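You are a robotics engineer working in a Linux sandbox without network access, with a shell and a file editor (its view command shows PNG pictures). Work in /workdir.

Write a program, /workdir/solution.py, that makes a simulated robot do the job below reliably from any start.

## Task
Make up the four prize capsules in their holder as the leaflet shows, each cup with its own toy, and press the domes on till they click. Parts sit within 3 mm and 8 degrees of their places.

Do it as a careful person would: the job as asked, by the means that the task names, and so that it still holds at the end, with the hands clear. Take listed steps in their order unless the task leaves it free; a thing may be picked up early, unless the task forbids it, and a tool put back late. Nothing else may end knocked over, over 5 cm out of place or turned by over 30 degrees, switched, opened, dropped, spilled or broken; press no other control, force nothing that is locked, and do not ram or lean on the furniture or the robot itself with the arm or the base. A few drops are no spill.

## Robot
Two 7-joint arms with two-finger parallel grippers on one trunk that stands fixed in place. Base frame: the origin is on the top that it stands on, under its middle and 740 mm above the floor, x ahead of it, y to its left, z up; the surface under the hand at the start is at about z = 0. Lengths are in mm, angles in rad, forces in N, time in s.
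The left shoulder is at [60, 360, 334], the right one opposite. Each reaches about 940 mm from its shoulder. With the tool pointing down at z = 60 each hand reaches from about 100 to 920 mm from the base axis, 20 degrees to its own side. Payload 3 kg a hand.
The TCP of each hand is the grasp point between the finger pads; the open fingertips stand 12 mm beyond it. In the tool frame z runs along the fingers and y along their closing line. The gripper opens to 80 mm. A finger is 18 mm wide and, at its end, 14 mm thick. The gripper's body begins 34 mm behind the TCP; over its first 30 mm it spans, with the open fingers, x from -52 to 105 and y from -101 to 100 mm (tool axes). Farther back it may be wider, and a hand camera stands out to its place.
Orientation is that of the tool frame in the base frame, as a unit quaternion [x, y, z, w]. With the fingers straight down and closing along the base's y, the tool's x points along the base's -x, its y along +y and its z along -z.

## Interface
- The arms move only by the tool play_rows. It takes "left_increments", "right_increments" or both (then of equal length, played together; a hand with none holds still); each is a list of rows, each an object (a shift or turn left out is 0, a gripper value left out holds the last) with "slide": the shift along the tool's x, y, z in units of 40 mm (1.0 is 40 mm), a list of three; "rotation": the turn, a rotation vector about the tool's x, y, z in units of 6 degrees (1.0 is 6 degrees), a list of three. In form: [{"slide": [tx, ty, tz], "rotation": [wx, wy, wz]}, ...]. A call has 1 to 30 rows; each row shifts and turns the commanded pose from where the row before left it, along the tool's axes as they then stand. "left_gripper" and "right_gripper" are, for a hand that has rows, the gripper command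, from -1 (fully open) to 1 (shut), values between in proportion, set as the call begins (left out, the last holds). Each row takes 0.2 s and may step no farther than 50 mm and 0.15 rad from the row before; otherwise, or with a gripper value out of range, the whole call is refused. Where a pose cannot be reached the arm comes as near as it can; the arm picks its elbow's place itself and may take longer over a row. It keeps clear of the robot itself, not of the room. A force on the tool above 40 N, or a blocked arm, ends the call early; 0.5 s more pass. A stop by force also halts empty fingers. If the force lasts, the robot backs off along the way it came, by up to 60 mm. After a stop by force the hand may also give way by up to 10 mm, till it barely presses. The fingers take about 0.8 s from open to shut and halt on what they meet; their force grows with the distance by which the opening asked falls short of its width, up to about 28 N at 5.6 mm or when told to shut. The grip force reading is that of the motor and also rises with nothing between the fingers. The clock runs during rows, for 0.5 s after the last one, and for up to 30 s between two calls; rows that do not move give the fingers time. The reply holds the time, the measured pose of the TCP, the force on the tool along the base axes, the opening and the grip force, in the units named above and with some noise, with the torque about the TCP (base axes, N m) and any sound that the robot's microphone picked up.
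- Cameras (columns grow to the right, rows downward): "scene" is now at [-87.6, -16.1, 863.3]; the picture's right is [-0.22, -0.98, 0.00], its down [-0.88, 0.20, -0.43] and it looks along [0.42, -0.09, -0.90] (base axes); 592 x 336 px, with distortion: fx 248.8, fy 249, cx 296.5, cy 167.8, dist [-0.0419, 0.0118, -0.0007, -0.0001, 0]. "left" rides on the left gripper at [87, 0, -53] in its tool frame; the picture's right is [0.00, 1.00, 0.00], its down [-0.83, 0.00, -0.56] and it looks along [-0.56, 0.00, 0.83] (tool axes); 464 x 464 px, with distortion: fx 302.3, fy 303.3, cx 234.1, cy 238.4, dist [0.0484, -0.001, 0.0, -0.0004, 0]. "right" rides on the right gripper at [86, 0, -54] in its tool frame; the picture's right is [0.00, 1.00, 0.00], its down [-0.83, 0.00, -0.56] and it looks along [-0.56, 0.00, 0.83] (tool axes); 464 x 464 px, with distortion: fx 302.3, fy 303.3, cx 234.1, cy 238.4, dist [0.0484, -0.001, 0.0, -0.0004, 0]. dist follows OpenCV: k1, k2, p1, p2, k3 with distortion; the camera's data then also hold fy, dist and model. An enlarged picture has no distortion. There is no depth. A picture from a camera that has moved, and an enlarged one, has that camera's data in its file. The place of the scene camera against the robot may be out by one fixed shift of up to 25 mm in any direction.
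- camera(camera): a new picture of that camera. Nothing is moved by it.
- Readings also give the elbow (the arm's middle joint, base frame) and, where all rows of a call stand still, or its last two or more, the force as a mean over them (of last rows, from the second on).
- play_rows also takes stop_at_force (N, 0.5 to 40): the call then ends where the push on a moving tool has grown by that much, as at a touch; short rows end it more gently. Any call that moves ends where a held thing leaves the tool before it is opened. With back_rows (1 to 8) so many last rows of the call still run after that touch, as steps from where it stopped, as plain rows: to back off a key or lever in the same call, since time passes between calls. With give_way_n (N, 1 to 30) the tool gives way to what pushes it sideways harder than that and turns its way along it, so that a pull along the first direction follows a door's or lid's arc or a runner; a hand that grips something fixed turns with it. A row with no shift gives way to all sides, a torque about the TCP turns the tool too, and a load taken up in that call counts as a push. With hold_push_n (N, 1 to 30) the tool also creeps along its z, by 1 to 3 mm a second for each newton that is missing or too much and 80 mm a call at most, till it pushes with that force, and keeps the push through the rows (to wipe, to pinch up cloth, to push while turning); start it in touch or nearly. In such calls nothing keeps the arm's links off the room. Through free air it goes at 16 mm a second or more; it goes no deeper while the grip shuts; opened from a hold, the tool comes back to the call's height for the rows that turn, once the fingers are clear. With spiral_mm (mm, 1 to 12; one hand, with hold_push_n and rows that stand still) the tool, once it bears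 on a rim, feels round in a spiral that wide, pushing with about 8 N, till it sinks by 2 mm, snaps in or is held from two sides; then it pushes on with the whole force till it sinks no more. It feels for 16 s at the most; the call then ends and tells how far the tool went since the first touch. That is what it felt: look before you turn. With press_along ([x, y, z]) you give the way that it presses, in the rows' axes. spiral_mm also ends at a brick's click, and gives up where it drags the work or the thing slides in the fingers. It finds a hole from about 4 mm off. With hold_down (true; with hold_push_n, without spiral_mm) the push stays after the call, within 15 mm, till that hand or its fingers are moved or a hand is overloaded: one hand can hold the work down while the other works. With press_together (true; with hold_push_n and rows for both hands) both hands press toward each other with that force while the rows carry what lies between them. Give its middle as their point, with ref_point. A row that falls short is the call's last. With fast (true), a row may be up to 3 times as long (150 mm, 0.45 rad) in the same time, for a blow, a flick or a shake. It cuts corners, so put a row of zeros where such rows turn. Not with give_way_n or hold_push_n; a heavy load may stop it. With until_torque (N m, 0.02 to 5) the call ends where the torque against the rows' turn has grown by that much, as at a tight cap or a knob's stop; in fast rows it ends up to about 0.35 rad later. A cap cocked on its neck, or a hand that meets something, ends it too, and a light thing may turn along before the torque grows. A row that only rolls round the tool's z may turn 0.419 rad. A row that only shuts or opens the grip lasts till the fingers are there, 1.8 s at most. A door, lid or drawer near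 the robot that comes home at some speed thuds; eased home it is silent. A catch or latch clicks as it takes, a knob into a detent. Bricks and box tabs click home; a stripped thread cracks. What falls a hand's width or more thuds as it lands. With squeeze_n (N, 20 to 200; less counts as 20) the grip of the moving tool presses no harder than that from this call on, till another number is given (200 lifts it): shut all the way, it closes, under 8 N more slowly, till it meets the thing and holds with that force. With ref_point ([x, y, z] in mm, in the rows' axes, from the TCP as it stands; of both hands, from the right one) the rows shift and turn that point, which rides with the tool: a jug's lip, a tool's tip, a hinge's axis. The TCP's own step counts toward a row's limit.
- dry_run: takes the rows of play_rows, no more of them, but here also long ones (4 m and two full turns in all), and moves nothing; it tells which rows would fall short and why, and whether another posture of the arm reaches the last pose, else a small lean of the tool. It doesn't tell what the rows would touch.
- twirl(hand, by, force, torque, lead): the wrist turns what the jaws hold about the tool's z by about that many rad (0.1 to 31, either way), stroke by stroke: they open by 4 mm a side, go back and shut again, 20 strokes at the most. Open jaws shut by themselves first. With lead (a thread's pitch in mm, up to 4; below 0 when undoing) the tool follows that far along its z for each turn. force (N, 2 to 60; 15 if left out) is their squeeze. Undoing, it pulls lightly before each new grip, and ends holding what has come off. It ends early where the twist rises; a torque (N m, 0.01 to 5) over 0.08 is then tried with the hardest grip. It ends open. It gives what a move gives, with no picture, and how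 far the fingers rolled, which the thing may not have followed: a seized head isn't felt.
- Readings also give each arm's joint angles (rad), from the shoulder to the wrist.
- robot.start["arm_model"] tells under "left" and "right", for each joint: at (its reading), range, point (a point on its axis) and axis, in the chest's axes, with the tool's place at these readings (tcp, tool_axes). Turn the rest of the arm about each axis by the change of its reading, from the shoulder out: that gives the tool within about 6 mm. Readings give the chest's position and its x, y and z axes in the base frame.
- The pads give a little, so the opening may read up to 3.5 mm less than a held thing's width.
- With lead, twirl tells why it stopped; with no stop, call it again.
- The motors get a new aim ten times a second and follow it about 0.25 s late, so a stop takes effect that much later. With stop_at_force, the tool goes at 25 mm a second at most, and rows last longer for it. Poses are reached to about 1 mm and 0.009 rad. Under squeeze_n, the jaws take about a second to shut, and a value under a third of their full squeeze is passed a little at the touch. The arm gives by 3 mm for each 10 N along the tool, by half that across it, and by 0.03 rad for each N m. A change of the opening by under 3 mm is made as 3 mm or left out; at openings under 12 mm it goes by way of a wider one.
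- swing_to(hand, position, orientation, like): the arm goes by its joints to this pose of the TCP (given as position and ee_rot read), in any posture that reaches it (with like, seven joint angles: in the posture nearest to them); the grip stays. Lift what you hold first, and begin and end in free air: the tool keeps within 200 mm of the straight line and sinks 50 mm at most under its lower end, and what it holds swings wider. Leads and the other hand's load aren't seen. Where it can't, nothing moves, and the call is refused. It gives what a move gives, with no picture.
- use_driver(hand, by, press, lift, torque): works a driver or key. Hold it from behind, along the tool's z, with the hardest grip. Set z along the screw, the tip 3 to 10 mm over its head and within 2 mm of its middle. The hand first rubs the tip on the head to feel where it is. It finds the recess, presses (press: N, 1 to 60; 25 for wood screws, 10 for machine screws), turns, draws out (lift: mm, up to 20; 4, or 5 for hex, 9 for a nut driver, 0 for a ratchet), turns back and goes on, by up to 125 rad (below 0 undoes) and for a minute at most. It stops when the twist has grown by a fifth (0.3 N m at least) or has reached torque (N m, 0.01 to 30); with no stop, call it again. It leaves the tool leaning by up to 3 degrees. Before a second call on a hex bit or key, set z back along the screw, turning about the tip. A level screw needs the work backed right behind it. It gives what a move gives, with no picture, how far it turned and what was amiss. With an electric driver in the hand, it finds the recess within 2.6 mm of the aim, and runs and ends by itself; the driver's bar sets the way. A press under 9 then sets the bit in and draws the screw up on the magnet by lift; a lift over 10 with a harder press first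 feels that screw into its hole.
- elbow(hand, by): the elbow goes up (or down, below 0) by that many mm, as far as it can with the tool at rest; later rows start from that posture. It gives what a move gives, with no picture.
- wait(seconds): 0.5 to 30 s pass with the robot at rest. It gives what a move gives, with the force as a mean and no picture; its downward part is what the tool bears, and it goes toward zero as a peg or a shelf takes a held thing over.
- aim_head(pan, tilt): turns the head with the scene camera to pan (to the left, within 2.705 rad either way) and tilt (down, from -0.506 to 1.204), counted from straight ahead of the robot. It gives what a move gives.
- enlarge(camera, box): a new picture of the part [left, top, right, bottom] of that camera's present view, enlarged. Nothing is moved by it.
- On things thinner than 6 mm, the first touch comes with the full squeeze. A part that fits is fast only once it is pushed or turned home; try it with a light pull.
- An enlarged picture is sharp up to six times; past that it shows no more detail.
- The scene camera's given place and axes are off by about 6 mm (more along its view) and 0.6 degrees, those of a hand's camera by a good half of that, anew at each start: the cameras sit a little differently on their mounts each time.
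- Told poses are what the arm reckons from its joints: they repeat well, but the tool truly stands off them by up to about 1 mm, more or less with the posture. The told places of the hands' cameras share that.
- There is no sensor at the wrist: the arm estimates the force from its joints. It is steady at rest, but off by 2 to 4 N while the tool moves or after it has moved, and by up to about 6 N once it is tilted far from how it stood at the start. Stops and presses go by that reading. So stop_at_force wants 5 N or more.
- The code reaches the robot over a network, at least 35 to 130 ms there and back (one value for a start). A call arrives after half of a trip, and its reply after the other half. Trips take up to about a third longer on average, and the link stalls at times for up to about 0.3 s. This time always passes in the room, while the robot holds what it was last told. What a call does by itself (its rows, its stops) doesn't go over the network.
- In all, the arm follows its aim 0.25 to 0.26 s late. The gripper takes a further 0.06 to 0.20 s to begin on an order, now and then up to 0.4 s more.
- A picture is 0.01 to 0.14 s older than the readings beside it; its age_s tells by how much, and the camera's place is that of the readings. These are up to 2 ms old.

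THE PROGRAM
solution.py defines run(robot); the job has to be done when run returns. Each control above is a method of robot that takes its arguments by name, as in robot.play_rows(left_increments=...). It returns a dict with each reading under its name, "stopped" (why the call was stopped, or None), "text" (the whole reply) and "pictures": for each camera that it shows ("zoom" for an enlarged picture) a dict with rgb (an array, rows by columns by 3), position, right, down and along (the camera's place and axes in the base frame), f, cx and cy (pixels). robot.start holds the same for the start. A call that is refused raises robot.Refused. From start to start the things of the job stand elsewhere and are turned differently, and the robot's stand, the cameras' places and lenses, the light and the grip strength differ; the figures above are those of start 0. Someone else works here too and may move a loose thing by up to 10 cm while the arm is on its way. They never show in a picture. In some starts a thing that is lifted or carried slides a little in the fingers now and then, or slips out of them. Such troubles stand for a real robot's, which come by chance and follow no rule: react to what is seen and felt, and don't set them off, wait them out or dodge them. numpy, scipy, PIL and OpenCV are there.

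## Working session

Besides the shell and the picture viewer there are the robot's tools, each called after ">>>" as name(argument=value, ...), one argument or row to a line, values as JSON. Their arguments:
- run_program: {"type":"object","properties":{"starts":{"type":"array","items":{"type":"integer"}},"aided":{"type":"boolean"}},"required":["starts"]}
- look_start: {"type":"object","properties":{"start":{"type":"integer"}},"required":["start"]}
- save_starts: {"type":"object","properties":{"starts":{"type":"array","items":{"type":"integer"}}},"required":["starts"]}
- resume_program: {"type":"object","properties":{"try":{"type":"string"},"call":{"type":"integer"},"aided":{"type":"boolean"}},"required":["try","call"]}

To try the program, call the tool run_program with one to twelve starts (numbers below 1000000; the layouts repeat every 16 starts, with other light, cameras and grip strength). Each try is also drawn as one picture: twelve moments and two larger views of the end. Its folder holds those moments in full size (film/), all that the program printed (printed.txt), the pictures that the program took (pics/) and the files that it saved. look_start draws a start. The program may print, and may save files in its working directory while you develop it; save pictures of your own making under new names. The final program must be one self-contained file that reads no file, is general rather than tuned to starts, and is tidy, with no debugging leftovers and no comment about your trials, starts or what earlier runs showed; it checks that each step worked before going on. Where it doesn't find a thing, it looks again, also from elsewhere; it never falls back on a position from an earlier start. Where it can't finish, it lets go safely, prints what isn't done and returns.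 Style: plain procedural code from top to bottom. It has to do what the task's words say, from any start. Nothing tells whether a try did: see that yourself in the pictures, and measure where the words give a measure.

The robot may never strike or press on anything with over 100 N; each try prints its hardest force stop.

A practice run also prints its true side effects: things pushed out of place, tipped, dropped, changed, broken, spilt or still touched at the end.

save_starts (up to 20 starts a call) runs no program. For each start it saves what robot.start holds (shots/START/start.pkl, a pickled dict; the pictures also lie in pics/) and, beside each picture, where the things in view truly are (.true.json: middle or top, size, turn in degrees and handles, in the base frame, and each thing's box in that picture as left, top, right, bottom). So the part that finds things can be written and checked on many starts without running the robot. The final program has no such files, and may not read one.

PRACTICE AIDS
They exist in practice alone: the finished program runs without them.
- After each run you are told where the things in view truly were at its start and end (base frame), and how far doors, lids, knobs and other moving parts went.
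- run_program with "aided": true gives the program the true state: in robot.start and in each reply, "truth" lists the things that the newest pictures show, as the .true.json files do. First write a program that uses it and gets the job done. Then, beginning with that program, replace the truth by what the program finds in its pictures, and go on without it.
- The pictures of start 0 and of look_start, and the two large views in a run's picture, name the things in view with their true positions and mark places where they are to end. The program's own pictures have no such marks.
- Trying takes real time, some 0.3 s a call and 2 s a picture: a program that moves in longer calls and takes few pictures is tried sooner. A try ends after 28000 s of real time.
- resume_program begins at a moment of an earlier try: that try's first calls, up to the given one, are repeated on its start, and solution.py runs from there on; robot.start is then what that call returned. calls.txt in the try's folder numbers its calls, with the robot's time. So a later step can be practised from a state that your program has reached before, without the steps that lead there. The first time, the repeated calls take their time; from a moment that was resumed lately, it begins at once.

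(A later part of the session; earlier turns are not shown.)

```bash
cd /workdir && cat src/10_head.py src/20_kin.py src/30_move.py
```

```text
"""Make up four prize capsules in their holder as the leaflet shows.

The head camera, or a hand's where there is no head, finds the parts and reads the leaflet. Each hand's
camera is calibrated on the holder and then measures every part before the grip, in the grip and in its place.
Lengths are in mm and angles in rad, in the base frame unless a name says otherwise.
"""
from collections import namedtuple
from itertools import permutations, product

import cv2
import numpy as np
from scipy import ndimage
from scipy.optimize import least_squares, linear_sum_assignment
from scipy.spatial.transform import Rotation

HANDS = ("left", "right")
UP = np.array([0.0, 0.0, 1.0])
TURNS = np.radians(np.arange(-180, 180, 15))
LEANS = ((0.15, 2), (0.3, 3), (0.42, 4), (0.54, 5), (0.42, 10), (0.42, 16))    # with how far the TCP stays short
TIP = 12.0                  # the fingertips stand this far beyond the TCP
FINGER_ROW = 312            # from this row on, the fingers show in a hand camera's picture

TABLE = np.array([112.0, 135.0, 150.0])     # colour of the table's top in white light
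SHEET = (420, 297)                          # width and height of the leaflet
SHEET_LEAN = 0.47                           # how far it leans back
PITCH = 80.0                                # from seat to seat
FLOOR = 12.0                                # height of a seat's floor
RIM = 38.0                                  # height of a seated cup's rim
OFF, ASKEW = 1.3, np.radians(4)             # how far off and askew a part may be left

# Pale round bands: radius, height over the thing's foot, half width, half height, and the sides
# (-1 inner, 1 outer) that show as edges.
BANDS = {"seat": (29.75, 21.3, 1.75, 0.0, (-1, 1)),
         "cup": (21.7, 26.0, 0.5, 0.0, (-1,)),
         "dome": (26.35, 1.5, 0.05, 1.45, (-1, 1))}

CUPS = ("pink cup", "blue cup", "orange cup", "purple cup")
TOYS = ("doll", "cat", "chick", "frog")
HUES = {"pink cup": (338, 15), "blue cup": (220, 16), "orange cup": (21, 13), "purple cup": (268, 22),
        "doll": (2, 13), "chick": (48, 14), "frog": (118, 38)}      # middle and spread in degrees
GLINT = 0.17                # glints are white too, so the cat has to show more clearly by this much

# Each kind of part: its radius and height, the level of its foot in the holder, the TCP's height over
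# its foot in the grip, the fingers' opening there, and by how much that may differ.
Size = namedtuple("Size", "radius height level grip width play")
SIZES = {"cup": Size(26, 26, FLOOR, 24.0, 49.0, 4.5), "dome": Size(26.5, 32, 34.0, 13.5, 48.5, 4.5),
         "doll": Size(13, 31, 16.0, 34.5, 20.0, 4.5), "cat": Size(12, 35, 16.0, 35.0, 21.5, 4.5),
         "chick": Size(13, 32, 16.0, 35.0, 18.0, 4.5), "frog": Size(13, 31, 16.0, 31.3, 23.0, 4.5),
         "toppled": Size(17, 26, 0.0, 20.0, 27.0, 10.0), "upturned": Size(26, 32, 0.0, 31.5, 48.0, 9.0)}

# A toy's eyes: half their distance, their height, and how far they lie before its axis.
EYES = {"doll": (3.76, 21.5, 12.8), "cat": (4.69, 25.4, 10.6), "chick": (4.21, 26.7, 7.8), "frog": (5.94, 29.7, 7.4)}

# A toy's rough shape: its radius at the foot, at each further fifth of its height, and at the top.
PROFILES = {"doll": (8.5, 12.8, 13.3, 12.6, 10.9, 5.5), "cat": (10, 12.3, 12.4, 11, 10.5, 3),
            "chick": (9, 12.9, 13.2, 10.5, 10.3, 4), "frog": (11.7, 13, 13, 12.8, 9.5, 8.5)}
LYING = {"doll": 1.83, "cat": 1.6, "chick": 1.87, "frog": 1.62}     # how far it has tipped when it lies

# The opening at which fingers just over the cup's rim centre a toy without squeezing it.
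NUDGE_GAPS = {"doll": 22.0, "cat": 23.5, "chick": 20.0, "frog": 22.5}

now = {}                    # the robot, its newest readings and its arm models
world = {}                  # what has been found: holder, leaflet, parts, camera corrections


class Stuck(Exception):
    """A step can't be done."""


def wrap(angle):
    return (angle + np.pi) % (2 * np.pi) - np.pi


def heading(angle):
    return np.array([np.cos(angle), np.sin(angle)])


def bearing(vector):
    return np.arctan2(vector[1], vector[0])


def at(xy, z):
    return np.array([xy[0], xy[1], z], float)


def apart(a, b):
    """Distance of two points as seen from above."""
    return float(np.hypot(a[0] - b[0], a[1] - b[1]))


def kind_of(name):
    return name.split()[-1]


def other(hand):
    return HANDS[1 - HANDS.index(hand)]


# ---------------------------------------------------------------- the arms' geometry

def pointing_down(yaw, lean=0.0):
    """Tool orientation with the fingers down, or leaning forward, and the hand's camera looking along `yaw`."""
    return Rotation.from_euler("z", yaw) * Rotation.from_euler("y", np.pi - lean)


def read_arm_models(start):
    chest, axes = np.array(start["chest position"]), np.array(start["chest axes"])
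    for hand in HANDS:
        model = start["arm_model"][hand]
        now[hand] = {"at": np.array(model["at"]), "range": np.array(model["range"]),
                     "point": chest + np.array(model["point"]) @ axes,
                     "axis": np.array(model["axis"]) @ axes,
                     "tcp": chest + np.array(model["tcp"]) @ axes,
                     "tool": (np.array(model["tool_axes"]) @ axes).T, "load": 0.0}


def shoulder(hand):
    return now[hand]["point"][1]


def joints(hand):
    return np.array(now[hand + "_joint angles"])


def position(hand):
    return np.array(now[hand + "_position"])


def orientation(hand):
    return Rotation.from_quat(now[hand + "_ee_rot"])


def yaw_of(hand):
    return bearing(-orientation(hand).as_matrix()[:, 0])


def forward(hand, postures):
    """For each posture: its joints' points and axes, the TCP and the tool's axes."""
    arm, postures = now[hand], np.atleast_2d(postures)
    turn, shift = np.tile(np.eye(3), (len(postures), 1, 1)), np.zeros((len(postures), 3))
    points, axes = [], []
    for point, axis, angles in zip(arm["point"], arm["axis"], (postures - arm["at"]).T):
        points.append(turn @ point + shift)
        axes.append(turn @ axis)
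        turn = turn @ Rotation.from_rotvec(angles[:, None] * axis).as_matrix()
        shift = points[-1] - turn @ point
    return np.stack(points, 1), np.stack(axes, 1), turn @ arm["tcp"] + shift, turn @ arm["tool"]


def reach_down(hand, seeds, target, slant=(0, 0), upright=300.0, rounds=30):
    """Bend each seed, its forearm roll kept, till the tool points down at `target`.

    `slant` is the level part of the fingers' direction; `upright` weighs it against the TCP's place.
    """
    postures, free = np.array(seeds, float), [0, 1, 2, 3, 5]
    for _ in range(rounds):
        points, axes, tcp, tool = forward(hand, postures)
        error = np.hstack([target - tcp, upright * (slant - tool[:, :2, 2])])
        slope = np.concatenate([np.cross(axes, tcp[:, None] - points),
                                upright * np.cross(axes, tool[:, None, :, 2])[..., :2]], 2)[:, free]
        normal = slope @ slope.transpose(0, 2, 1) + 100 * np.eye(5)
        step = np.linalg.solve(normal, slope @ error[..., None])[..., 0]
        postures[:, free] += step / np.maximum(1, np.abs(step).max(1) / 0.3)[:, None]
    return postures, (np.linalg.norm(error, axis=1) < 1.5) & (tool[:, 2, 2] < 0)


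def rolled_to(hand, postures, yaws):
    """The postures with the last joint set so that the hand has these yaws."""
    postures = np.array(postures, float)
    _, axes, _, tool = forward(hand, postures)
    behind = -(heading(yaws).T[..., None] * tool[:, :2]).sum(1)
    turn = bearing(behind.T) * np.sign((axes[:, 6] * tool[:, :, 2]).sum(1))
    middle = now[hand]["range"][6].mean()
    postures[:, 6] = middle + wrap(postures[:, 6] + turn - middle)
    return postures


def joint_margin(hand, postures):
    limits = now[hand]["range"]
    return np.minimum(postures - limits[:, 0], limits[:, 1] - postures)


def plain_posture(hand, direction):
    """Elbow up and wrist straight, with the arm turned to `direction`."""
    return np.array([direction * np.sign(now[hand]["axis"][0][2]), 0.2, 0, 2.3, 0, 0.64, 0])


def parked_posture(hand, facing):
    """The hand high at its own side, and the shoulder leaning away from `facing`, narrow side on."""
    aside = 0.45 * np.sign(shoulder(hand)[1])
    sense = np.sign(now[hand]["axis"][0][2])
    turn = wrap(aside - facing)
    return np.array([sense * facing, -0.25, sense * turn, 1.85 + 0.25 * np.cos(turn), 0, 1.29, 0])


# ---------------------------------------------------------------- clearance

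MAST = np.vstack([[0, 0, -20, 56], np.linspace([0, 0, 20, 35], [0, 0, 80, 35], 4),
                  np.linspace([-5, 0, 110, 30], [-110, 0, 860, 36], 24)])
PALM = ([[0, y, z, 31] for y in (-74, -37, 0, 37, 74) for z in (-64, -90)]
        + [[-32, 0, -66, 26], [87, 0, -56, 24], [55, 0, -80, 18], [0, 0, -135, 45]])


def hand_balls(tcp, tool, gap, load=0.0):
    """Balls (x, y, z, radius) that cover the hand and a load that hangs so far below the TCP."""
    fingers = [[x, side * (gap / 2 + out), z, radius] for side in (-1, 1)
               for x, out, z, radius in ((-3, 7, 4, 8), (3, 7, 4, 8), (0, 15, -18, 14))]
    balls = np.array(fingers + PALM + [[0, 0, load - 26, 26]] * bool(load), float)
    middles = tcp[:, None] + balls[:, :3] @ tool.transpose(0, 2, 1)
    return np.concatenate([middles, np.broadcast_to(balls[:, 3:], (len(tcp), len(balls), 1))], 2)


def arm_balls(hand, postures):
    """Balls that cover the arm's stand, with room to spare, its upper arm and its forearm, for each posture."""
    points, axes, tcp, tool = forward(hand, postures)
    top, elbow, wrist = points[:, 1], points[:, 3], points[:, 5]
    foot, bulge = top * [1, 1, 0], -np.sign(shoulder(hand)[1]) * axes[:, 5]
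    back = axes[:, 4] * np.sign(((elbow - wrist) * axes[:, 4]).sum(1))[:, None]
    stand = [(foot + 20 * UP, foot + 100 * UP, 103), (foot + 150 * UP, top, 84),
             (top - 80 * axes[:, 1], top + 80 * axes[:, 1], 79)]
    upper = [(top, points[:, 2], 60), (elbow - 58 * axes[:, 3], elbow + 58 * axes[:, 3], 55),
             (wrist + 50 * bulge + 180 * back, elbow, 52)]
    lower = [(wrist, wrist + 80 * bulge, 52), (wrist + 95 * bulge + 50 * back, wrist + 75 * bulge + 150 * back, 25),
             (tcp - 245 * tool[:, :, 2], tcp - 160 * tool[:, :, 2], 46)]

    def strung(rods):
        return np.stack([np.column_stack([a + share * (b - a), np.full(len(a), radius)])
                         for a, b, radius in rods for share in np.linspace(0, 1, 5)], 1)

    return strung(stand), strung(upper), strung(lower)


def outer_balls(hand, postures, gap, load=0.0):
    """Balls that cover the forearm and the hand, for each posture."""
    return np.concatenate([arm_balls(hand, postures)[2], hand_balls(*forward(hand, postures)[2:], gap, load)], 1)


def between(balls, others):
    """The least gap between two sets of balls, for each pose."""
    middles = np.linalg.norm(balls[:, :, None, :3] - others[:, None, :, :3], axis=3)
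    return (middles - balls[:, :, None, 3] - others[:, None, :, 3]).min((1, 2))


def robot_clearance(hand, postures, idle_posture):
    """How far the arm stays from the mast, its own stand and the other arm."""
    stand, upper, lower = arm_balls(hand, postures)
    palm = hand_balls(*forward(hand, postures)[2:], 80)
    idle = np.concatenate([*arm_balls(other(hand), idle_posture), MAST[None],
                           hand_balls(*forward(other(hand), idle_posture)[2:], 80)], 1)
    return np.minimum(between(np.concatenate([upper, lower, palm], 1), idle),
                      between(np.concatenate([lower, palm], 1), stand))


def leaflet_clearance(balls):
    if "leaflet" not in world:
        return np.full(len(balls), np.inf)
    foot, across, upward = world["leaflet"]
    offset = balls[..., :3] - foot
    outside = np.maximum.reduce([offset @ np.cross(across, upward), offset[..., 2] - SHEET[1] * upward[2],
                                 np.abs(offset @ across) - SHEET[0] / 2])
    return (outside - balls[..., 3]).min(1)


def post_clearance(balls, posts):
    """How far the balls stay from upright cylinders (x, y, radius, height)."""
    if not len(posts):
        return np.full(len(balls), np.inf)
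    posts = np.array(posts, float)
    beside = np.linalg.norm(balls[:, :, None, :2] - posts[:, :2], axis=3) - posts[:, 2]
    above = balls[:, :, None, 2] - posts[:, 3]
    return (np.hypot(np.maximum(beside, 0), np.maximum(above, 0)) - balls[:, :, None, 3]).min((1, 2))


def ways_to(hand, spot, low, high, yaws, gap, posts, lean=0.0):
    """Ways for a hand to come down on `spot` from TCP height `high` to `low`, best first.

    A hand that leans takes only one yaw.
    """
    direction = bearing(spot - shoulder(hand)[:2])
    seeds = [plain_posture(hand, direction) + [-swivel, 0, swivel, 0, roll, 0, 0]
             for roll in (0, -0.6, 0.6, -1.2, 1.2, -1.7, 1.7, -2.1, 2.1, -2.5, 2.5, -2.7, 2.7)
             for swivel in (0, -0.7, 0.7)]
    slant = np.sin(lean) * heading(yaws[0])
    tops, top_ok = reach_down(hand, seeds, at(spot, high), slant)
    bottoms, bottom_ok = reach_down(hand, tops, at(spot, low), slant)
    margin = np.minimum(joint_margin(hand, tops), joint_margin(hand, bottoms))[:, :6].min(1)
    elbow = np.minimum(forward(hand, tops)[0][:, 3, 2], forward(hand, bottoms)[0][:, 3, 2])
    cost = (np.abs(tops[:, 4]) + 0.3 * np.abs(tops[:, 2]) + 2 * np.abs(tops - bottoms).max(1)
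            + 12 * np.maximum(0, 0.2 - margin) + 3 * np.maximum(0, 0.2 - tops[:, 5])
            + 2 * np.maximum(0, 1.1 - tops[:, 3]))
    usable = np.flatnonzero(top_ok & bottom_ok & (margin > 0.03) & (elbow > 350))
    kept = []
    for index in usable[np.argsort(cost[usable])]:
        if len(kept) < 10 and all(np.abs(tops[index] - tops[k]).max() > 0.2 for k in kept):
            kept.append(index)
    facing = bearing(spot - shoulder(other(hand))[:2])
    idle = parked_posture(other(hand), facing)
    ways = []
    for index in kept:
        top, bottom = (rolled_to(hand, np.tile(q[index], (len(yaws), 1)), yaws) for q in (tops, bottoms))
        roll = np.minimum(joint_margin(hand, top), joint_margin(hand, bottom))[:, 6]
        own = np.minimum(robot_clearance(hand, top, idle), robot_clearance(hand, bottom, idle))
        balls = outer_balls(hand, bottom, gap)
        sheet, things = leaflet_clearance(balls), post_clearance(balls, posts)
        total = (cost[index] + 3 * np.maximum(0, 0.6 - roll) + 0.08 * np.maximum(0, 30 - own)
                 + 0.05 * np.maximum(0, 40 - sheet) + 0.25 * np.maximum(0, 10 - things))
        fits = (roll > 0.15) & (np.abs(top[:, 6] - bottom[:, 6]) < 2) & (own > 2) & (sheet > 5) & (things > 0)
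        fits &= ((balls[..., 2] - balls[..., 3] > 4) | (balls[..., 3] < 16)).all(1)     # only fingers near the table
        ways += [{"hand": hand, "target": at(spot, high), "yaw": yaws[k], "lean": lean, "short": 0, "posture": top[k],
                  "facing": facing, "cost": total[k], "own": own[k]} for k in np.flatnonzero(fits)]
    return sorted(ways, key=lambda way: way["cost"])

# ---------------------------------------------------------------- moving

def take_aim_from_readings(hand):
    now[hand]["aim"] = (position(hand), orientation(hand))


def call(name, **arguments):
    """Use one of the robot's controls and keep its readings."""
    reply = getattr(now["robot"], name)(**arguments)
    now.update({key: value for key, value in reply.items() if key != "pictures"})
    now["clicks"] += "snap" in reply["text"] or "click" in reply["text"]
    if reply["stopped"]:
        trace("STOPPED", name, reply["stopped"])
        for hand in HANDS:
            take_aim_from_readings(hand)
    return reply


def rows_between(start, end, pace):
    """Rows along the straight line between two poses, none longer than `pace`."""
    shift, turn = end[0] - start[0], (start[1].inv() * end[1]).as_rotvec()
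    count = int(np.ceil(max(np.linalg.norm(shift) / pace, np.linalg.norm(turn) / 0.14, 1e-6)))
    return [{"slide": ((start[1] * Rotation.from_rotvec(turn * k / count)).inv().apply(shift) / count / 40).tolist(),
             "rotation": (turn / count / np.radians(6)).tolist()} for k in range(count)]


def move(hand, *targets, turn=None, pace=25.0, **options):
    """Go through the targets in straight lines. Tells whether the hand got to the last."""
    pose, rows = now[hand]["aim"], []
    for target in targets:
        goal = (np.array(target, float), pose[1] if turn is None else turn)
        rows += rows_between(pose, goal, pace)
        pose = goal
    for first in range(0, len(rows), 29):
        reply = call("play_rows", **{hand + "_increments": rows[first:first + 29] + [{}]}, **options)
        if reply["stopped"] or "out of reach" in reply["text"]:
            take_aim_from_readings(hand)
            return False
    now[hand]["aim"] = (0.65 * pose[0] + 0.35 * position(hand), pose[1])
    return True


def sink(hand, depth, **options):
    """Go straight down by so much, or up, whatever bears on the hand. Tells whether it wasn't stopped."""
    place, turn = now[hand]["aim"]
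    going = move(hand, place - depth * UP, **options)
    if going:
        now[hand]["aim"] = (place - depth * UP, turn)
    return going


def set_fingers(hand, gap, **options):
    call("play_rows", **{hand + "_increments": [{}] * 7, hand + "_gripper": max(1 - gap / 40, -1)}, **options)
    return now[hand + "_finger_gap"]


def clearances(hand, postures):
    """For each posture: the gaps to the robot, to the leaflet and to what stands on the table."""
    balls = outer_balls(hand, postures, 80, now[hand]["load"])
    return np.column_stack([robot_clearance(hand, postures, joints(other(hand))), leaflet_clearance(balls),
                            post_clearance(balls, skyline())])


def swing_margin(hand, start, end, needed):
    """By how much a swing between two postures beats the needed gaps, keeps near its chord and keeps a load upright."""
    postures = np.linspace(start, end, 14)
    _, _, tcp, tool = forward(hand, postures)
    stray = np.linalg.norm(tcp - np.linspace(tcp[0], tcp[-1], 14), axis=1).max()
    sag = tcp[[0, -1], 2].min() - tcp[:, 2].min()
    tilts = np.arccos(np.clip(-tool[:, 2, 2], -1, 1)) * bool(now[hand]["load"])
    upright = max(0.52, tilts[0] + 0.1, tilts[-1] + 0.1) - tilts.max()
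    return min((clearances(hand, postures) - needed).min(), 160 - stray, 40 - sag, 100 * upright)


def swing(hand, posture, target=None, turn=None):
    """One swing by the joints to a posture. Tells whether the robot took it."""
    _, _, tcp, tool = forward(hand, posture)
    target = tcp[0] if target is None else target
    turn = Rotation.from_matrix(tool[0]) if turn is None else turn
    try:
        reply = call("swing_to", hand=hand, position=target.tolist(), orientation=turn.as_quat().tolist(),
                     like=posture.tolist())
    except now["robot"].Refused as refusal:
        trace("refused", refusal)
        return False
    trace("swing", hand, np.round(target), np.round(posture, 2), joints(hand), reply["stopped"])
    if reply["stopped"] or np.linalg.norm(position(hand) - target) > 4:
        take_aim_from_readings(hand)
        return False
    now[hand]["aim"] = (target, turn)
    return True


def halfway_postures(hand, start, end, needed):
    """Clear postures about midway between two others, and how far out of the way each is."""
    ends, seed = forward(hand, [start, end])[2], (start + end) / 2
    outward = at(heading(bearing(ends.mean(0) - shoulder(hand))), 0)
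    offsets = np.array([out * outward + rise * UP for rise in (4, 25, 80, 170) for out in (0, 50, -70, 130, -170)])
    postures = reach_down(hand, np.tile(seed, (len(offsets), 1)), ends.mean(0) + offsets,
                          upright=40 if now[hand]["load"] else 2, rounds=8)[0]
    postures = np.clip(postures, *(now[hand]["range"] + [0.03, -0.03]).T)
    clear = (clearances(hand, postures) - needed).min(1) > 0
    return postures[clear], np.linalg.norm(offsets[clear] * [0.5, 0.5, 1], axis=1)


def route(hand, start, end, needed, splits=3):
    """The postures to swing through, as few and as low as leave the way clear; None if there are none."""
    if swing_margin(hand, start, end, needed) > 0:
        return [end]
    if not splits:
        return None
    middles, detours = halfway_postures(hand, start, end, needed)
    scores = [min(swing_margin(hand, start, middle, needed), swing_margin(hand, middle, end, needed), 0)
              - 0.15 * detour for middle, detour in zip(middles, detours)]
    for index in np.argsort(scores)[::-1][:2]:
        first = route(hand, start, middles[index], needed, splits - 1)
        second = first and route(hand, middles[index], end, needed, splits - 1)
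        if second:
            return first + second
    return None


def open_postures(hand, ends):
    """Plain postures ahead of the shoulder, from which most others can be reached."""
    side, top = np.sign(shoulder(hand)[1]), shoulder(hand)
    directions = [side * np.clip(side * bearing(tcp - top), -0.8, 0.5) for tcp in forward(hand, ends)[2]]
    return [reach_down(hand, [plain_posture(hand, direction)], at(top[:2] + reach * heading(direction), height))[0][0]
            for reach, height in ((370, 170), (440, 380)) for direction in directions + [0.4 * side]]


def find_route(hand, start, end):
    """A route between two postures, direct or else by way of a plain posture; None if there is none."""
    needed = np.minimum(clearances(hand, [start, end]).min(0) - [3, 3, 4], [12, 30, 15])
    stops = route(hand, start, end, needed)
    for hub in [] if stops else open_postures(hand, [start, end]):
        first = route(hand, start, hub, needed)
        second = first and route(hand, hub, end, needed)
        if second:
            return first + second
    return stops


def in_stages(hand, start, end):
    """The postures along a swing at which to pause: with a load, the forearm may roll only a little in each."""
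    return np.linspace(start, end, 2 + int(abs(end[4] - start[4]) / 0.45) * bool(now[hand]["load"]))[1:]


def travel(hand, posture, target=None, turn=None):
    """Swing along a clear route to a posture. Tells whether the hand got there."""
    stops = find_route(hand, joints(hand), posture)
    if not stops:
        trace("route None")
        return False
    stops = [stage for start, end in zip([joints(hand)] + stops, stops) for stage in in_stages(hand, start, end)]
    trace("route", len(stops))
    return all(swing(hand, via) for via in stops[:-1]) and swing(hand, posture, target, turn)


def park(hand, facing):
    posture = parked_posture(hand, facing)
    return np.abs(joints(hand) - posture).max() < 0.25 or travel(hand, posture)


def take_way(way):
    """Get the other arm out of the way, and bring the hand to the way's target in its posture."""
    hand = way["hand"]
    idle = joints(other(hand))
    in_the_way = position(other(hand))[2] < 300 or robot_clearance(hand, way["posture"], idle)[0] < min(60, way["own"])
    return ((not in_the_way or park(other(hand), way["facing"]))
            and travel(hand, way["posture"], way["target"], pointing_down(way["yaw"], way["lean"])))


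def take_nearest(ways):
    """Take one of these ways that is good and near the arm's posture. Gives it, or None."""
    ways = sorted(ways, key=lambda way: way["cost"] + 0.3 * np.abs(way["posture"] - joints(way["hand"])).max())
    return next((way for way in ways[:21:3] if take_way(way)), None)
```

```bash
cd /workdir && cat src/40_see.py src/50_find.py src/60_survey.py
```

```text
# ---------------------------------------------------------------- pictures

def view_of(picture, camera):
    """A picture with its camera's told place and axes (right, down, along as columns)."""
    left, _, right = np.linalg.svd(np.column_stack([picture["right"], picture["down"], picture["along"]]))
    return {"camera": camera, "rgb": picture["rgb"].astype(np.float32), "f": picture["f"],
            "centre": np.array([picture["cx"], picture["cy"]]), "size": np.array(picture["rgb"].shape[1::-1]),
            "told": (np.array(picture["position"], float), left @ right)}


def note_mount(hand, picture):
    """Keep a hand camera's data, with its place and axes in the tool's frame."""
    view, tool = view_of(picture, hand), orientation(hand).as_matrix()
    now[hand]["mount"] = dict(view, told=((view["told"][0] - position(hand)) @ tool, tool.T @ view["told"][1]))


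def standing(camera):
    """A camera's data as it stands now. A hand's camera is placed by the hand's own pose."""
    if camera == "scene":
        return now["head view"]
    view, tool = now[camera]["mount"], orientation(camera).as_matrix()
    return dict(view, told=(position(camera) + tool @ view["told"][0], tool @ view["told"][1]))


def look(camera, point=None, width=None):
    """A new picture without distortion: all that the camera sees, or so many mm of it round a point."""
    view = standing(camera)
    size = view["size"]
    middle = half = size / 2
    if point is not None:
        place, axes = camera_pose(view)
        half = half * np.clip(width * view["f"] / ((point - place) @ axes[:, 2]) / size[0], 1 / 6, 1)
        middle = np.clip(project(view, point), half, size - half)
    picture = call("enlarge", camera=camera, box=[round(edge) for edge in (*(middle - half), *(middle + half))])
    return dict(view_of(picture["pictures"]["zoom"], camera), told=standing(camera)["told"])


def camera_pose(view):
    """The camera's place and axes, with the correction found for its mount."""
    (place, axes), fix = view["told"], world.get(view["camera"] + " fix", np.zeros(6))
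    return place + axes @ fix[:3], axes @ Rotation.from_rotvec(fix[3:]).as_matrix()


def project(view, points):
    place, axes = camera_pose(view)
    local = (points - place) @ axes
    return view["centre"] + view["f"] * local[..., :2] / np.maximum(local[..., 2:], 1e-3)


def unproject(view, pixels, z):
    """Where the rays through these pixels meet the level z."""
    place, axes = camera_pose(view)
    flat = (np.asarray(pixels, float) - view["centre"]) / view["f"]
    rays = np.concatenate([flat, np.ones(flat.shape[:-1] + (1,))], -1) @ axes.T
    return place + rays * ((z - place[2]) / rays[..., 2])[..., None]


def sample(view, points, image=None):
    """The picture's values at these points (rows by columns by 3); NaN outside it."""
    pixels = project(view, points).astype(np.float32)
    return cv2.remap(view["rgb"] if image is None else image, pixels[..., 0], pixels[..., 1], cv2.INTER_LINEAR,
                     borderValue=(np.nan,) * 3)


def level_grid(middle, half_size, step, z):
    """Points of a level patch, laid out as the robot sees them: x up the rows, y to the left."""
    xs, ys = (middle[k] - step * np.arange(-round(half_size[k] / step), round(half_size[k] / step) + 1) for k in (0, 1))
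    return np.stack(np.broadcast_arrays(xs[:, None], ys, z), -1)


def against_table(patch, step):
    """A level patch with its light evened out, so that the bare table has its own colour all over."""
    logs = np.log(patch + 4)
    coarse = np.nan_to_num(logs[::4, ::4])
    seen, blue = coarse[..., 0] > 0, coarse[..., 2] - coarse[..., 0]
    usual = np.median(coarse[seen & (np.abs(blue - np.percentile(blue[seen], 88)) < 0.08)], 0)
    ground = usual
    for reach in (0.4, 0.25, 0.12):
        bare = (np.ptp(coarse - ground, axis=2) < 0.12) & (np.abs(coarse - ground).max(2) < reach)
        layers = np.dstack([(coarse - usual) * bare[..., None], bare]).astype(np.float32)
        total = cv2.GaussianBlur(layers, (0, 0), 12 / step)
        ground = usual + total[..., :3] / (total[..., 3:] + 0.01)
    return np.exp(logs - cv2.resize(ground, patch.shape[1::-1])) * TABLE


def hue_saturation_value(rgb):
    hsv = cv2.cvtColor(np.nan_to_num(rgb).astype(np.float32), cv2.COLOR_RGB2HSV)
    return hsv[..., 0], hsv[..., 1], hsv[..., 2]


def likeness(name, rgb):
    """From 0 to 1: how well each pixel of a balanced picture has the colour of that cup or toy."""
    hue, saturation, value = hue_saturation_value(rgb)
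    if name == "cat":
        return np.clip((0.22 - saturation) / 0.06, 0, 1) * np.clip((value - 150) / 30, 0, 1)
    middle, spread = HUES[name]
    least = 0.36 if name == "blue cup" else 0.22
    off = np.abs((hue - middle + 180) % 360 - 180) / spread
    return np.clip(2.5 - 2 * off, 0, 1) * np.clip((saturation - least) / 0.1, 0, 1)


def ring_mean(image, inner, outer, step, sector=None):
    """The mean of a level patch over a ring, or a sixth of it, round each of its points."""
    size = int(outer / step) + 1
    x, y = np.mgrid[-size:size + 1, -size:size + 1] * step
    radius = np.hypot(x, y)
    kernel = np.clip((outer - radius) / step + 0.5, 0, 1) - (inner > 0) * np.clip((inner - radius) / step + 0.5, 0, 1)
    if sector is not None:
        kernel *= np.abs(wrap(np.arctan2(y, x) - sector * np.pi / 3)) < np.pi / 6
    return cv2.filter2D(image.astype(np.float32), -1, kernel / kernel.sum(), borderType=cv2.BORDER_CONSTANT)


def peak(score):
    return np.unravel_index(np.argmax(score), score.shape)


def mosaic(views, grid, step):
    """The views' pictures of a level patch, joined and balanced."""
    joined = np.full(grid.shape, np.nan, np.float32)
    for view in views:
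        patch = sample(view, grid)
        joined = np.where(np.isnan(patch), joined, patch)
    return against_table(joined, step)

# ---------------------------------------------------------------- finding things

def seats_of(holder):
    """The middles of the four seats, from the robot's left to its right."""
    return holder[:2] + np.outer([1.5, 0.5, -0.5, -1.5], PITCH * heading(holder[2] + np.pi / 2))


def find_holder(views, middle, half_size):
    """The holder's place and turn as these views show it, by its four pale rings; or None.

    A camera that is nearer or farther than told shows the row of rings to another scale.
    """
    step = 1.5
    grid = level_grid(middle, half_size, step, BANDS["seat"][1])
    patch = mosaic(views, grid, step)
    _, saturation, value = hue_saturation_value(patch)
    grey = ring_mean((saturation < 0.14) & (value > 110), 0, 33, step)
    votes = ring_mean(value, 27.5, 32, step) - (ring_mean(value, 22, 26, step) + ring_mean(value, 33, 36, step)) / 2
    votes = np.clip(votes, 0, 40) * np.clip(2 * grey - 1, 0, 1)
    best = (3.0, None)
    for turn, scale in product(np.radians(np.arange(-20, 21)), np.arange(0.92, 1.09, 0.02)):
        shifted = [cv2.warpAffine(votes, np.array([[1, 0, y / step], [0, 1, x / step]]), votes.shape[::-1])
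                   for x, y in scale * seats_of(np.array([0, 0, turn]))]
        score = (np.mean(shifted, 0) + np.min(shifted, 0)) / 2
        if score.max() > best[0]:
            best = (score.max(), np.append(grid[peak(score)][:2], turn))
    trace("holder", best)
    return best[1]


def find_leaflet(views, holder):
    """The middle of the leaflet's lower edge, and the ways across and up its sheet; or None."""
    step = 2.0
    grid = level_grid(holder[:2] + [215, 0], (135, 400), step, 0.0)
    _, saturation, value = hue_saturation_value(mosaic(views, grid, step))
    paper = ndimage.binary_opening((saturation < 0.2) & (value > 135), iterations=1)
    paper = ndimage.binary_opening(ndimage.binary_fill_holes(ndimage.binary_closing(paper, iterations=2)), iterations=9)
    labels, count = ndimage.label(paper)
    if not count:
        return None
    sheet = grid[labels == np.argmax(np.bincount(labels.ravel())[1:]) + 1][:, :2]
    turns = np.radians(np.arange(-30, 30.1, 0.25))
    depths = sheet @ heading(turns)
    turn = turns[np.argmax((depths < np.percentile(depths, 0.3, axis=0) + 8).sum(0))]
    back, across = heading(turn), heading(turn - np.pi / 2)
    edge = np.percentile(sheet @ back, 0.3)
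    width = (sheet @ across)[sheet @ back < edge + 25]
    trace("leaflet width", np.ptp(width))
    if abs(np.ptp(width) - SHEET[0]) > 60:
        return None
    foot = edge * back + (width.min() + width.max()) / 2 * across
    return at(foot, 0), at(across, 0), at(np.sin(SHEET_LEAN) * back, np.cos(SHEET_LEAN))


def read_leaflet(camera, leaflet):
    """The cup and the toy for each seat, from the leaflet's view from above; or None."""
    foot, across, upward = leaflet
    middle, step, pitch = foot + 135 * across + 66 * upward, 0.5, 27.1
    rights, ups = np.meshgrid(np.arange(-72, 72, step), np.arange(35, -35, -step))
    patch = sample(look(camera, middle, 170), middle + rights[..., None] * across + ups[..., None] * upward)
    value = np.nan_to_num(patch).max(2)
    patch = 300 * (np.nan_to_num(patch) / np.median(patch[value > np.percentile(value, 60)], 0)) ** 1.7

    def at_the_seats(image):
        return np.array([np.roll(image, round((1.5 - seat) * pitch / step), 1) for seat in range(4)])

    row, column = peak(at_the_seats(ring_mean(np.minimum(hue_saturation_value(patch)[1], 0.4), 0, 9, step)).sum(0))
    plan = []
    for names, inner, outer in ((CUPS, 5, 7.5), (TOYS, 0, 3)):
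        scores = np.array([at_the_seats(ring_mean(likeness(name, patch), inner, outer, step))[:, row, column]
                           for name in names]).T
        seats, chosen = linear_sum_assignment(scores, maximize=True)
        trace("leaflet", scores[seats, chosen], np.sort(scores, None)[-5])
        if np.sort(scores[seats, chosen])[1] < 0.15:
            return None
        plan.append([names[index] for index in chosen])
    return plan


def over_holder(points, margin=0.0):
    """Whether these points lie over the holder's plate, or within `margin` of it."""
    holder = world["holder"]
    offsets = np.abs((points[..., :2] - holder[:2]) @ heading(holder[2] + np.array([0, np.pi / 2])))
    return (offsets < np.add([35, 182], margin)).all(-1)


def shown_at(grid, eye):
    """The points through which `eye` sees the open table, and those through which it sees the holder or its load."""
    def passing(level):
        return (grid + (eye - grid) * (level - grid[..., 2:]) / (eye[2] - grid[..., 2:]))[..., :2]

    foot, across, _ = world["leaflet"]
    table = ((grid - foot) @ np.cross(UP, across) < -15) | (np.abs((grid - foot) @ across) > SHEET[0] / 2 + 45)
    holder = over_holder(passing(0), 4) | over_holder(passing(FLOOR), 4)
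    for level, (spot, radius) in product((0, FLOOR), ((shoulder("left"), 105), (shoulder("right"), 105), (0 * UP, 60))):
        table &= np.linalg.norm(passing(level) - spot[:2], axis=2) > radius
    for seat, top in zip(seats_of(world["holder"]), world["tops"]):
        for level in np.linspace(20, top, 4):
            holder |= np.linalg.norm(passing(level) - seat, axis=2) < 36
    return table & ~holder, holder


def dome_scores(patch, step):
    """How much less blue than its surroundings on all sides the table is within a dome's width."""
    change = np.nan_to_num(np.log(patch / TABLE), nan=9)
    plain = ndimage.binary_erosion((np.abs(change).max(2) < 0.4) & (np.ptp(change, axis=2) < 0.2), iterations=2)
    paler = np.clip(change[..., 0] - change[..., 2], -0.02, 0.12) * plain
    share = ring_mean(plain, 0, 20, step)
    inside = ring_mean(paler, 0, 20, step) / np.maximum(share, 0.75)
    shares = np.array([ring_mean(plain, 32, 42, step, sector) for sector in range(6)])
    around = np.array([ring_mean(paler, 32, 42, step, sector) for sector in range(6)]) / np.maximum(shares, 0.1)
    around = np.sort(np.where(shares > 0.4, around, 0), axis=0)[-2:].mean(0)
    return (inside - around) * ((shares > 0.6).sum(0) >= 3) * (share > 0.6)


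def own_table(grid, patch):
    """Where a balanced patch shows the robot's own table, and no like colour past its edge. Notes how wide it is."""
    hue, saturation, _ = hue_saturation_value(patch)
    blue = (np.abs(hue - 204) < 16) & (saturation > 0.13) & (saturation < 0.36)
    labels, (right, left) = ndimage.label(ndimage.binary_opening(blue, iterations=2))[0], world["span"]
    known = (grid[..., 0] > 60) & (grid[..., 1] > right + 30) & (grid[..., 1] < left - 30)
    table = np.isin(labels, labels[known & (labels > 0)])
    world["span"] = (grid[table][:, 1].min(initial=right), grid[table][:, 1].max(initial=left))
    return table


def find_parts(views, middle, half_size):
    """The parts that these views show on the table, and cups also on the holder: (score, name, place) for each."""
    step = 1.5
    grid = level_grid(middle, half_size, step, 15.0)
    patch = mosaic(views, grid, step)
    clear, holder = shown_at(grid, camera_pose(views[0])[0])
    unhidden = (views[0]["camera"] == "scene") | (project(views[0], grid)[..., 1] < FINGER_ROW)
    clear, holder, table = clear & unhidden, holder & unhidden, own_table(grid, patch)
    found = []
    for name in CUPS + TOYS:
        radius, also = (26, holder) if name in CUPS else (12, False)
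        like = likeness(name, patch)
        score = ring_mean(like, 0, radius, step) - ring_mean(like * (0.7 + 0.8 * clear), radius + 9, radius + 17, step)
        score *= (clear | also) * np.clip(ring_mean(table | also, radius + 9, radius + 20, step) / 0.2 - 1.5, 0, 1)
        found.append((score.max() - GLINT * (name == "cat"), name, grid[peak(score)][:2]))
    score = 13 * dome_scores(patch, step) * clear * (ring_mean(table, 32, 46, step) > 0.25)
    for _ in range(6):
        spot = grid[peak(score)][:2]
        found.append((score.max(), "dome", spot))
        score[np.linalg.norm(grid[..., :2] - spot, axis=2) < 48] = 0
    return found


# ---------------------------------------------------------------- getting to know the table

def posts_around(spot):
    """The holder's plate, and all loose parts and seats but those at `spot`, as upright cylinders."""
    posts = [(*place, *SIZES[kind_of(name)][:2]) for name, place in world["loose"]]
    posts += [(*seat, 32 if top < 40 else 27, top) for seat, top in zip(seats_of(world["holder"]), world["tops"])]
    plate = [(*(world["holder"][:2] + along * heading(world["holder"][2] + np.pi / 2)), 36.5, FLOOR + 0.5)
             for along in range(-160, 161, 20)]
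    return [post for post in posts if apart(post, spot) > 20] + plate


def pillars():
    """The arms' stands and the mast, as upright cylinders."""
    return [(*shoulder(hand)[:2], 103, 400) for hand in HANDS] + [(0, 0, 40, 900)]


def skyline():
    """What a travelling hand has to pass over."""
    if "holder" not in world:
        return [(0, 0, 1e4, 280)]
    return [(0, 0, 1e4, 36)] + [(*seat, 36, top) for seat, top in zip(seats_of(world["holder"]), world["tops"])]


def clear_the_view():
    """Lift both hands and park them at their own sides."""
    for hand in sorted(HANDS, key=lambda hand: position(hand)[2]):
        park(hand, -0.38 * np.sign(shoulder(hand)[1]))


def table_views(camera):
    """All that a camera sees, and six parts of the table enlarged."""
    return [look(camera)] + [look(camera, np.array([x, y, 0]), 560) for x in (450, 150) for y in (480, -480, 0)]


def note_parts(found):
    """Keep the loose parts that were seen clearly."""
    for score, name, place in found:
        if score > 0.55 and (name == "dome" or name not in world["placed"]):
            world["loose"] = [(known, spot) for known, spot in world["loose"]
                              if apart(spot, place) > 22 and (known != name or name == "dome")] + [(name, place)]


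def forget(spot):
    world["loose"] = [(name, place) for name, place in world["loose"] if apart(place, spot) > 22]


def lookouts():
    """Set up one camera after another to overlook the table: the head's, if there is a head, then the hands'."""
    if "head pan, tilt" in now:
        for pan, tilt in ((0, 1.1), (0.3, 1.0), (-0.3, 1.0)):
            call("aim_head", pan=pan, tilt=tilt)
            now["head view"] = view_of(call("camera", camera="scene")["pictures"]["scene"], "scene")
            yield "scene"
        del now["head view"]
    for ahead, aside in product((270, 220), (0, -170, 170, -320, 320)):
        way = take_nearest([way for hand in HANDS
                            for way in ways_to(hand, np.array([ahead, aside]), 400, 400, np.zeros(1), 80, [])])
        if way:
            yield way["hand"]


def survey():
    """Find the holder and read the leaflet. Gives the views that showed them."""
    for camera in lookouts():
        views = table_views(camera)
        holder = find_holder(views, (340, 0), (180, 540))
        leaflet = holder is not None and find_leaflet(views, holder)
        plan = leaflet and read_leaflet(camera, leaflet)
        if plan:
            world.update(holder=holder, leaflet=leaflet, cups=plan[0], toys=plan[1])
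            return views
    raise Stuck("the holder and its leaflet can't be made out")


def calibrate(hand):
    """Correct the hand's camera by views of the empty holder from three sides. Gives the holder."""
    holder = world["holder"]
    ways = ways_to(hand, holder[:2], 100, 220, holder[2] + np.radians([0, -70, 70]), 80, [])
    families = [[way for way in ways if np.allclose(way["posture"][:6], first["posture"][:6])] for first in ways]
    for family in sorted(families, key=lambda family: sum(way["cost"] - 20 for way in family))[:6]:
        way = min(family, key=lambda way: abs(way["yaw"] - holder[2]))
        found = find_holder([look(hand)], holder[:2], (90, 220)) if take_way(way) else None
        if found is None or not move(hand, at(found, 100)):
            continue
        views = []
        for way in sorted(family, key=lambda way: way["yaw"]):
            if swing(hand, rolled_to(hand, [joints(hand)], way["yaw"])[0], at(found, 100), pointing_down(way["yaw"])):
                views.append(look(hand))
        if len(views) > 1:
            found = fit_camera(hand, views, found, np.array([4, 4, 7, 0.006, 0.006, 0.006, 10, 10, 0.05]))
            trace("calibrated", hand, len(views), found, 1, world[hand + " fix"] * [1, 1, 1, 57, 57, 57])
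            if found is not None:
                return found
            del world[hand + " fix"]
    raise Stuck(f"the {hand} hand's camera can't make out the holder")


def settle_cameras(views):
    """Calibrate the hands' cameras, and bring the survey's views in line with theirs."""
    surveyed = world["holder"]
    for hand in sorted(HANDS, key=lambda hand: -apart(shoulder(hand), surveyed)):
        holder = calibrate(hand)
        if "head view" in now:
            world["scene fix"] = np.append(at(holder - surveyed, 0) @ views[0]["told"][1], np.zeros(3))
            fit_camera("scene", views[1:], holder, np.array([20, 20, 20, 1e-4, 1e-4, 1e-4, 0.01, 0.01, 0.02]))
        trace("scene fix", camera_pose(views[0])[0] - views[0]["told"][0], holder - surveyed)
        world.update(holder=holder, leaflet=find_leaflet(views, holder) or world["leaflet"])


def viewing_ways(spot, back, height):
    """Ways for a hand to look at `spot` from any side, standing so far back and so high."""
    return [way for hand in HANDS for yaw in TURNS[::2, None]
            for way in ways_to(hand, spot[:2] - back * heading(yaw[0]), height, height, yaw, 80, [])]


def all_known():
    return len(world["loose"]) + len(world["placed"]) >= 12


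def look_over_table(enough=all_known):
    """Bring the list of loose parts up to date: with the head camera, and then with the hands' cameras
    over one stretch of the table after another, behind the shoulders first, till `enough` is found."""
    if "head view" in now:
        clear_the_view()
        note_parts(find_parts(table_views("scene"), (310, 0), (320, 760)))
    for ahead, aside in ((130, 180), (110, -210), (370, 90), (380, -230), (230, -20), (-20, 200), (340, 300)):
        for hand in HANDS[::-1]:
            if enough():
                return
            spot = shoulder(hand)[:2] + [ahead, aside * np.sign(shoulder(hand)[1])]
            way = take_nearest(viewing_ways(spot, 100, 320))
            if way:
                note_parts(find_parts([look(way["hand"])], spot, (260, 260)))
                trace("searched", spot, len(world["loose"]))


def whereabouts(name, visited, goal):
    """Where to go for a loose part of that name: the place nearest to `goal` of those least `visited` in vain.

    If none is known that is still worth a visit, all cameras look for one.
    """
    def known():
        places = [(sum(apart(place, spot) < 30 for spot in visited) // 2, apart(place, goal), *place)
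                  for loose, place in world["loose"] if loose == name]
        return [place[2:] for place in sorted(places) if place[0] < 2]

    if not known():
        look_over_table(known)
    if not known():
        raise Stuck("it can't be got at" if visited else "it can't be found")
    return at(known()[0], 0)
```

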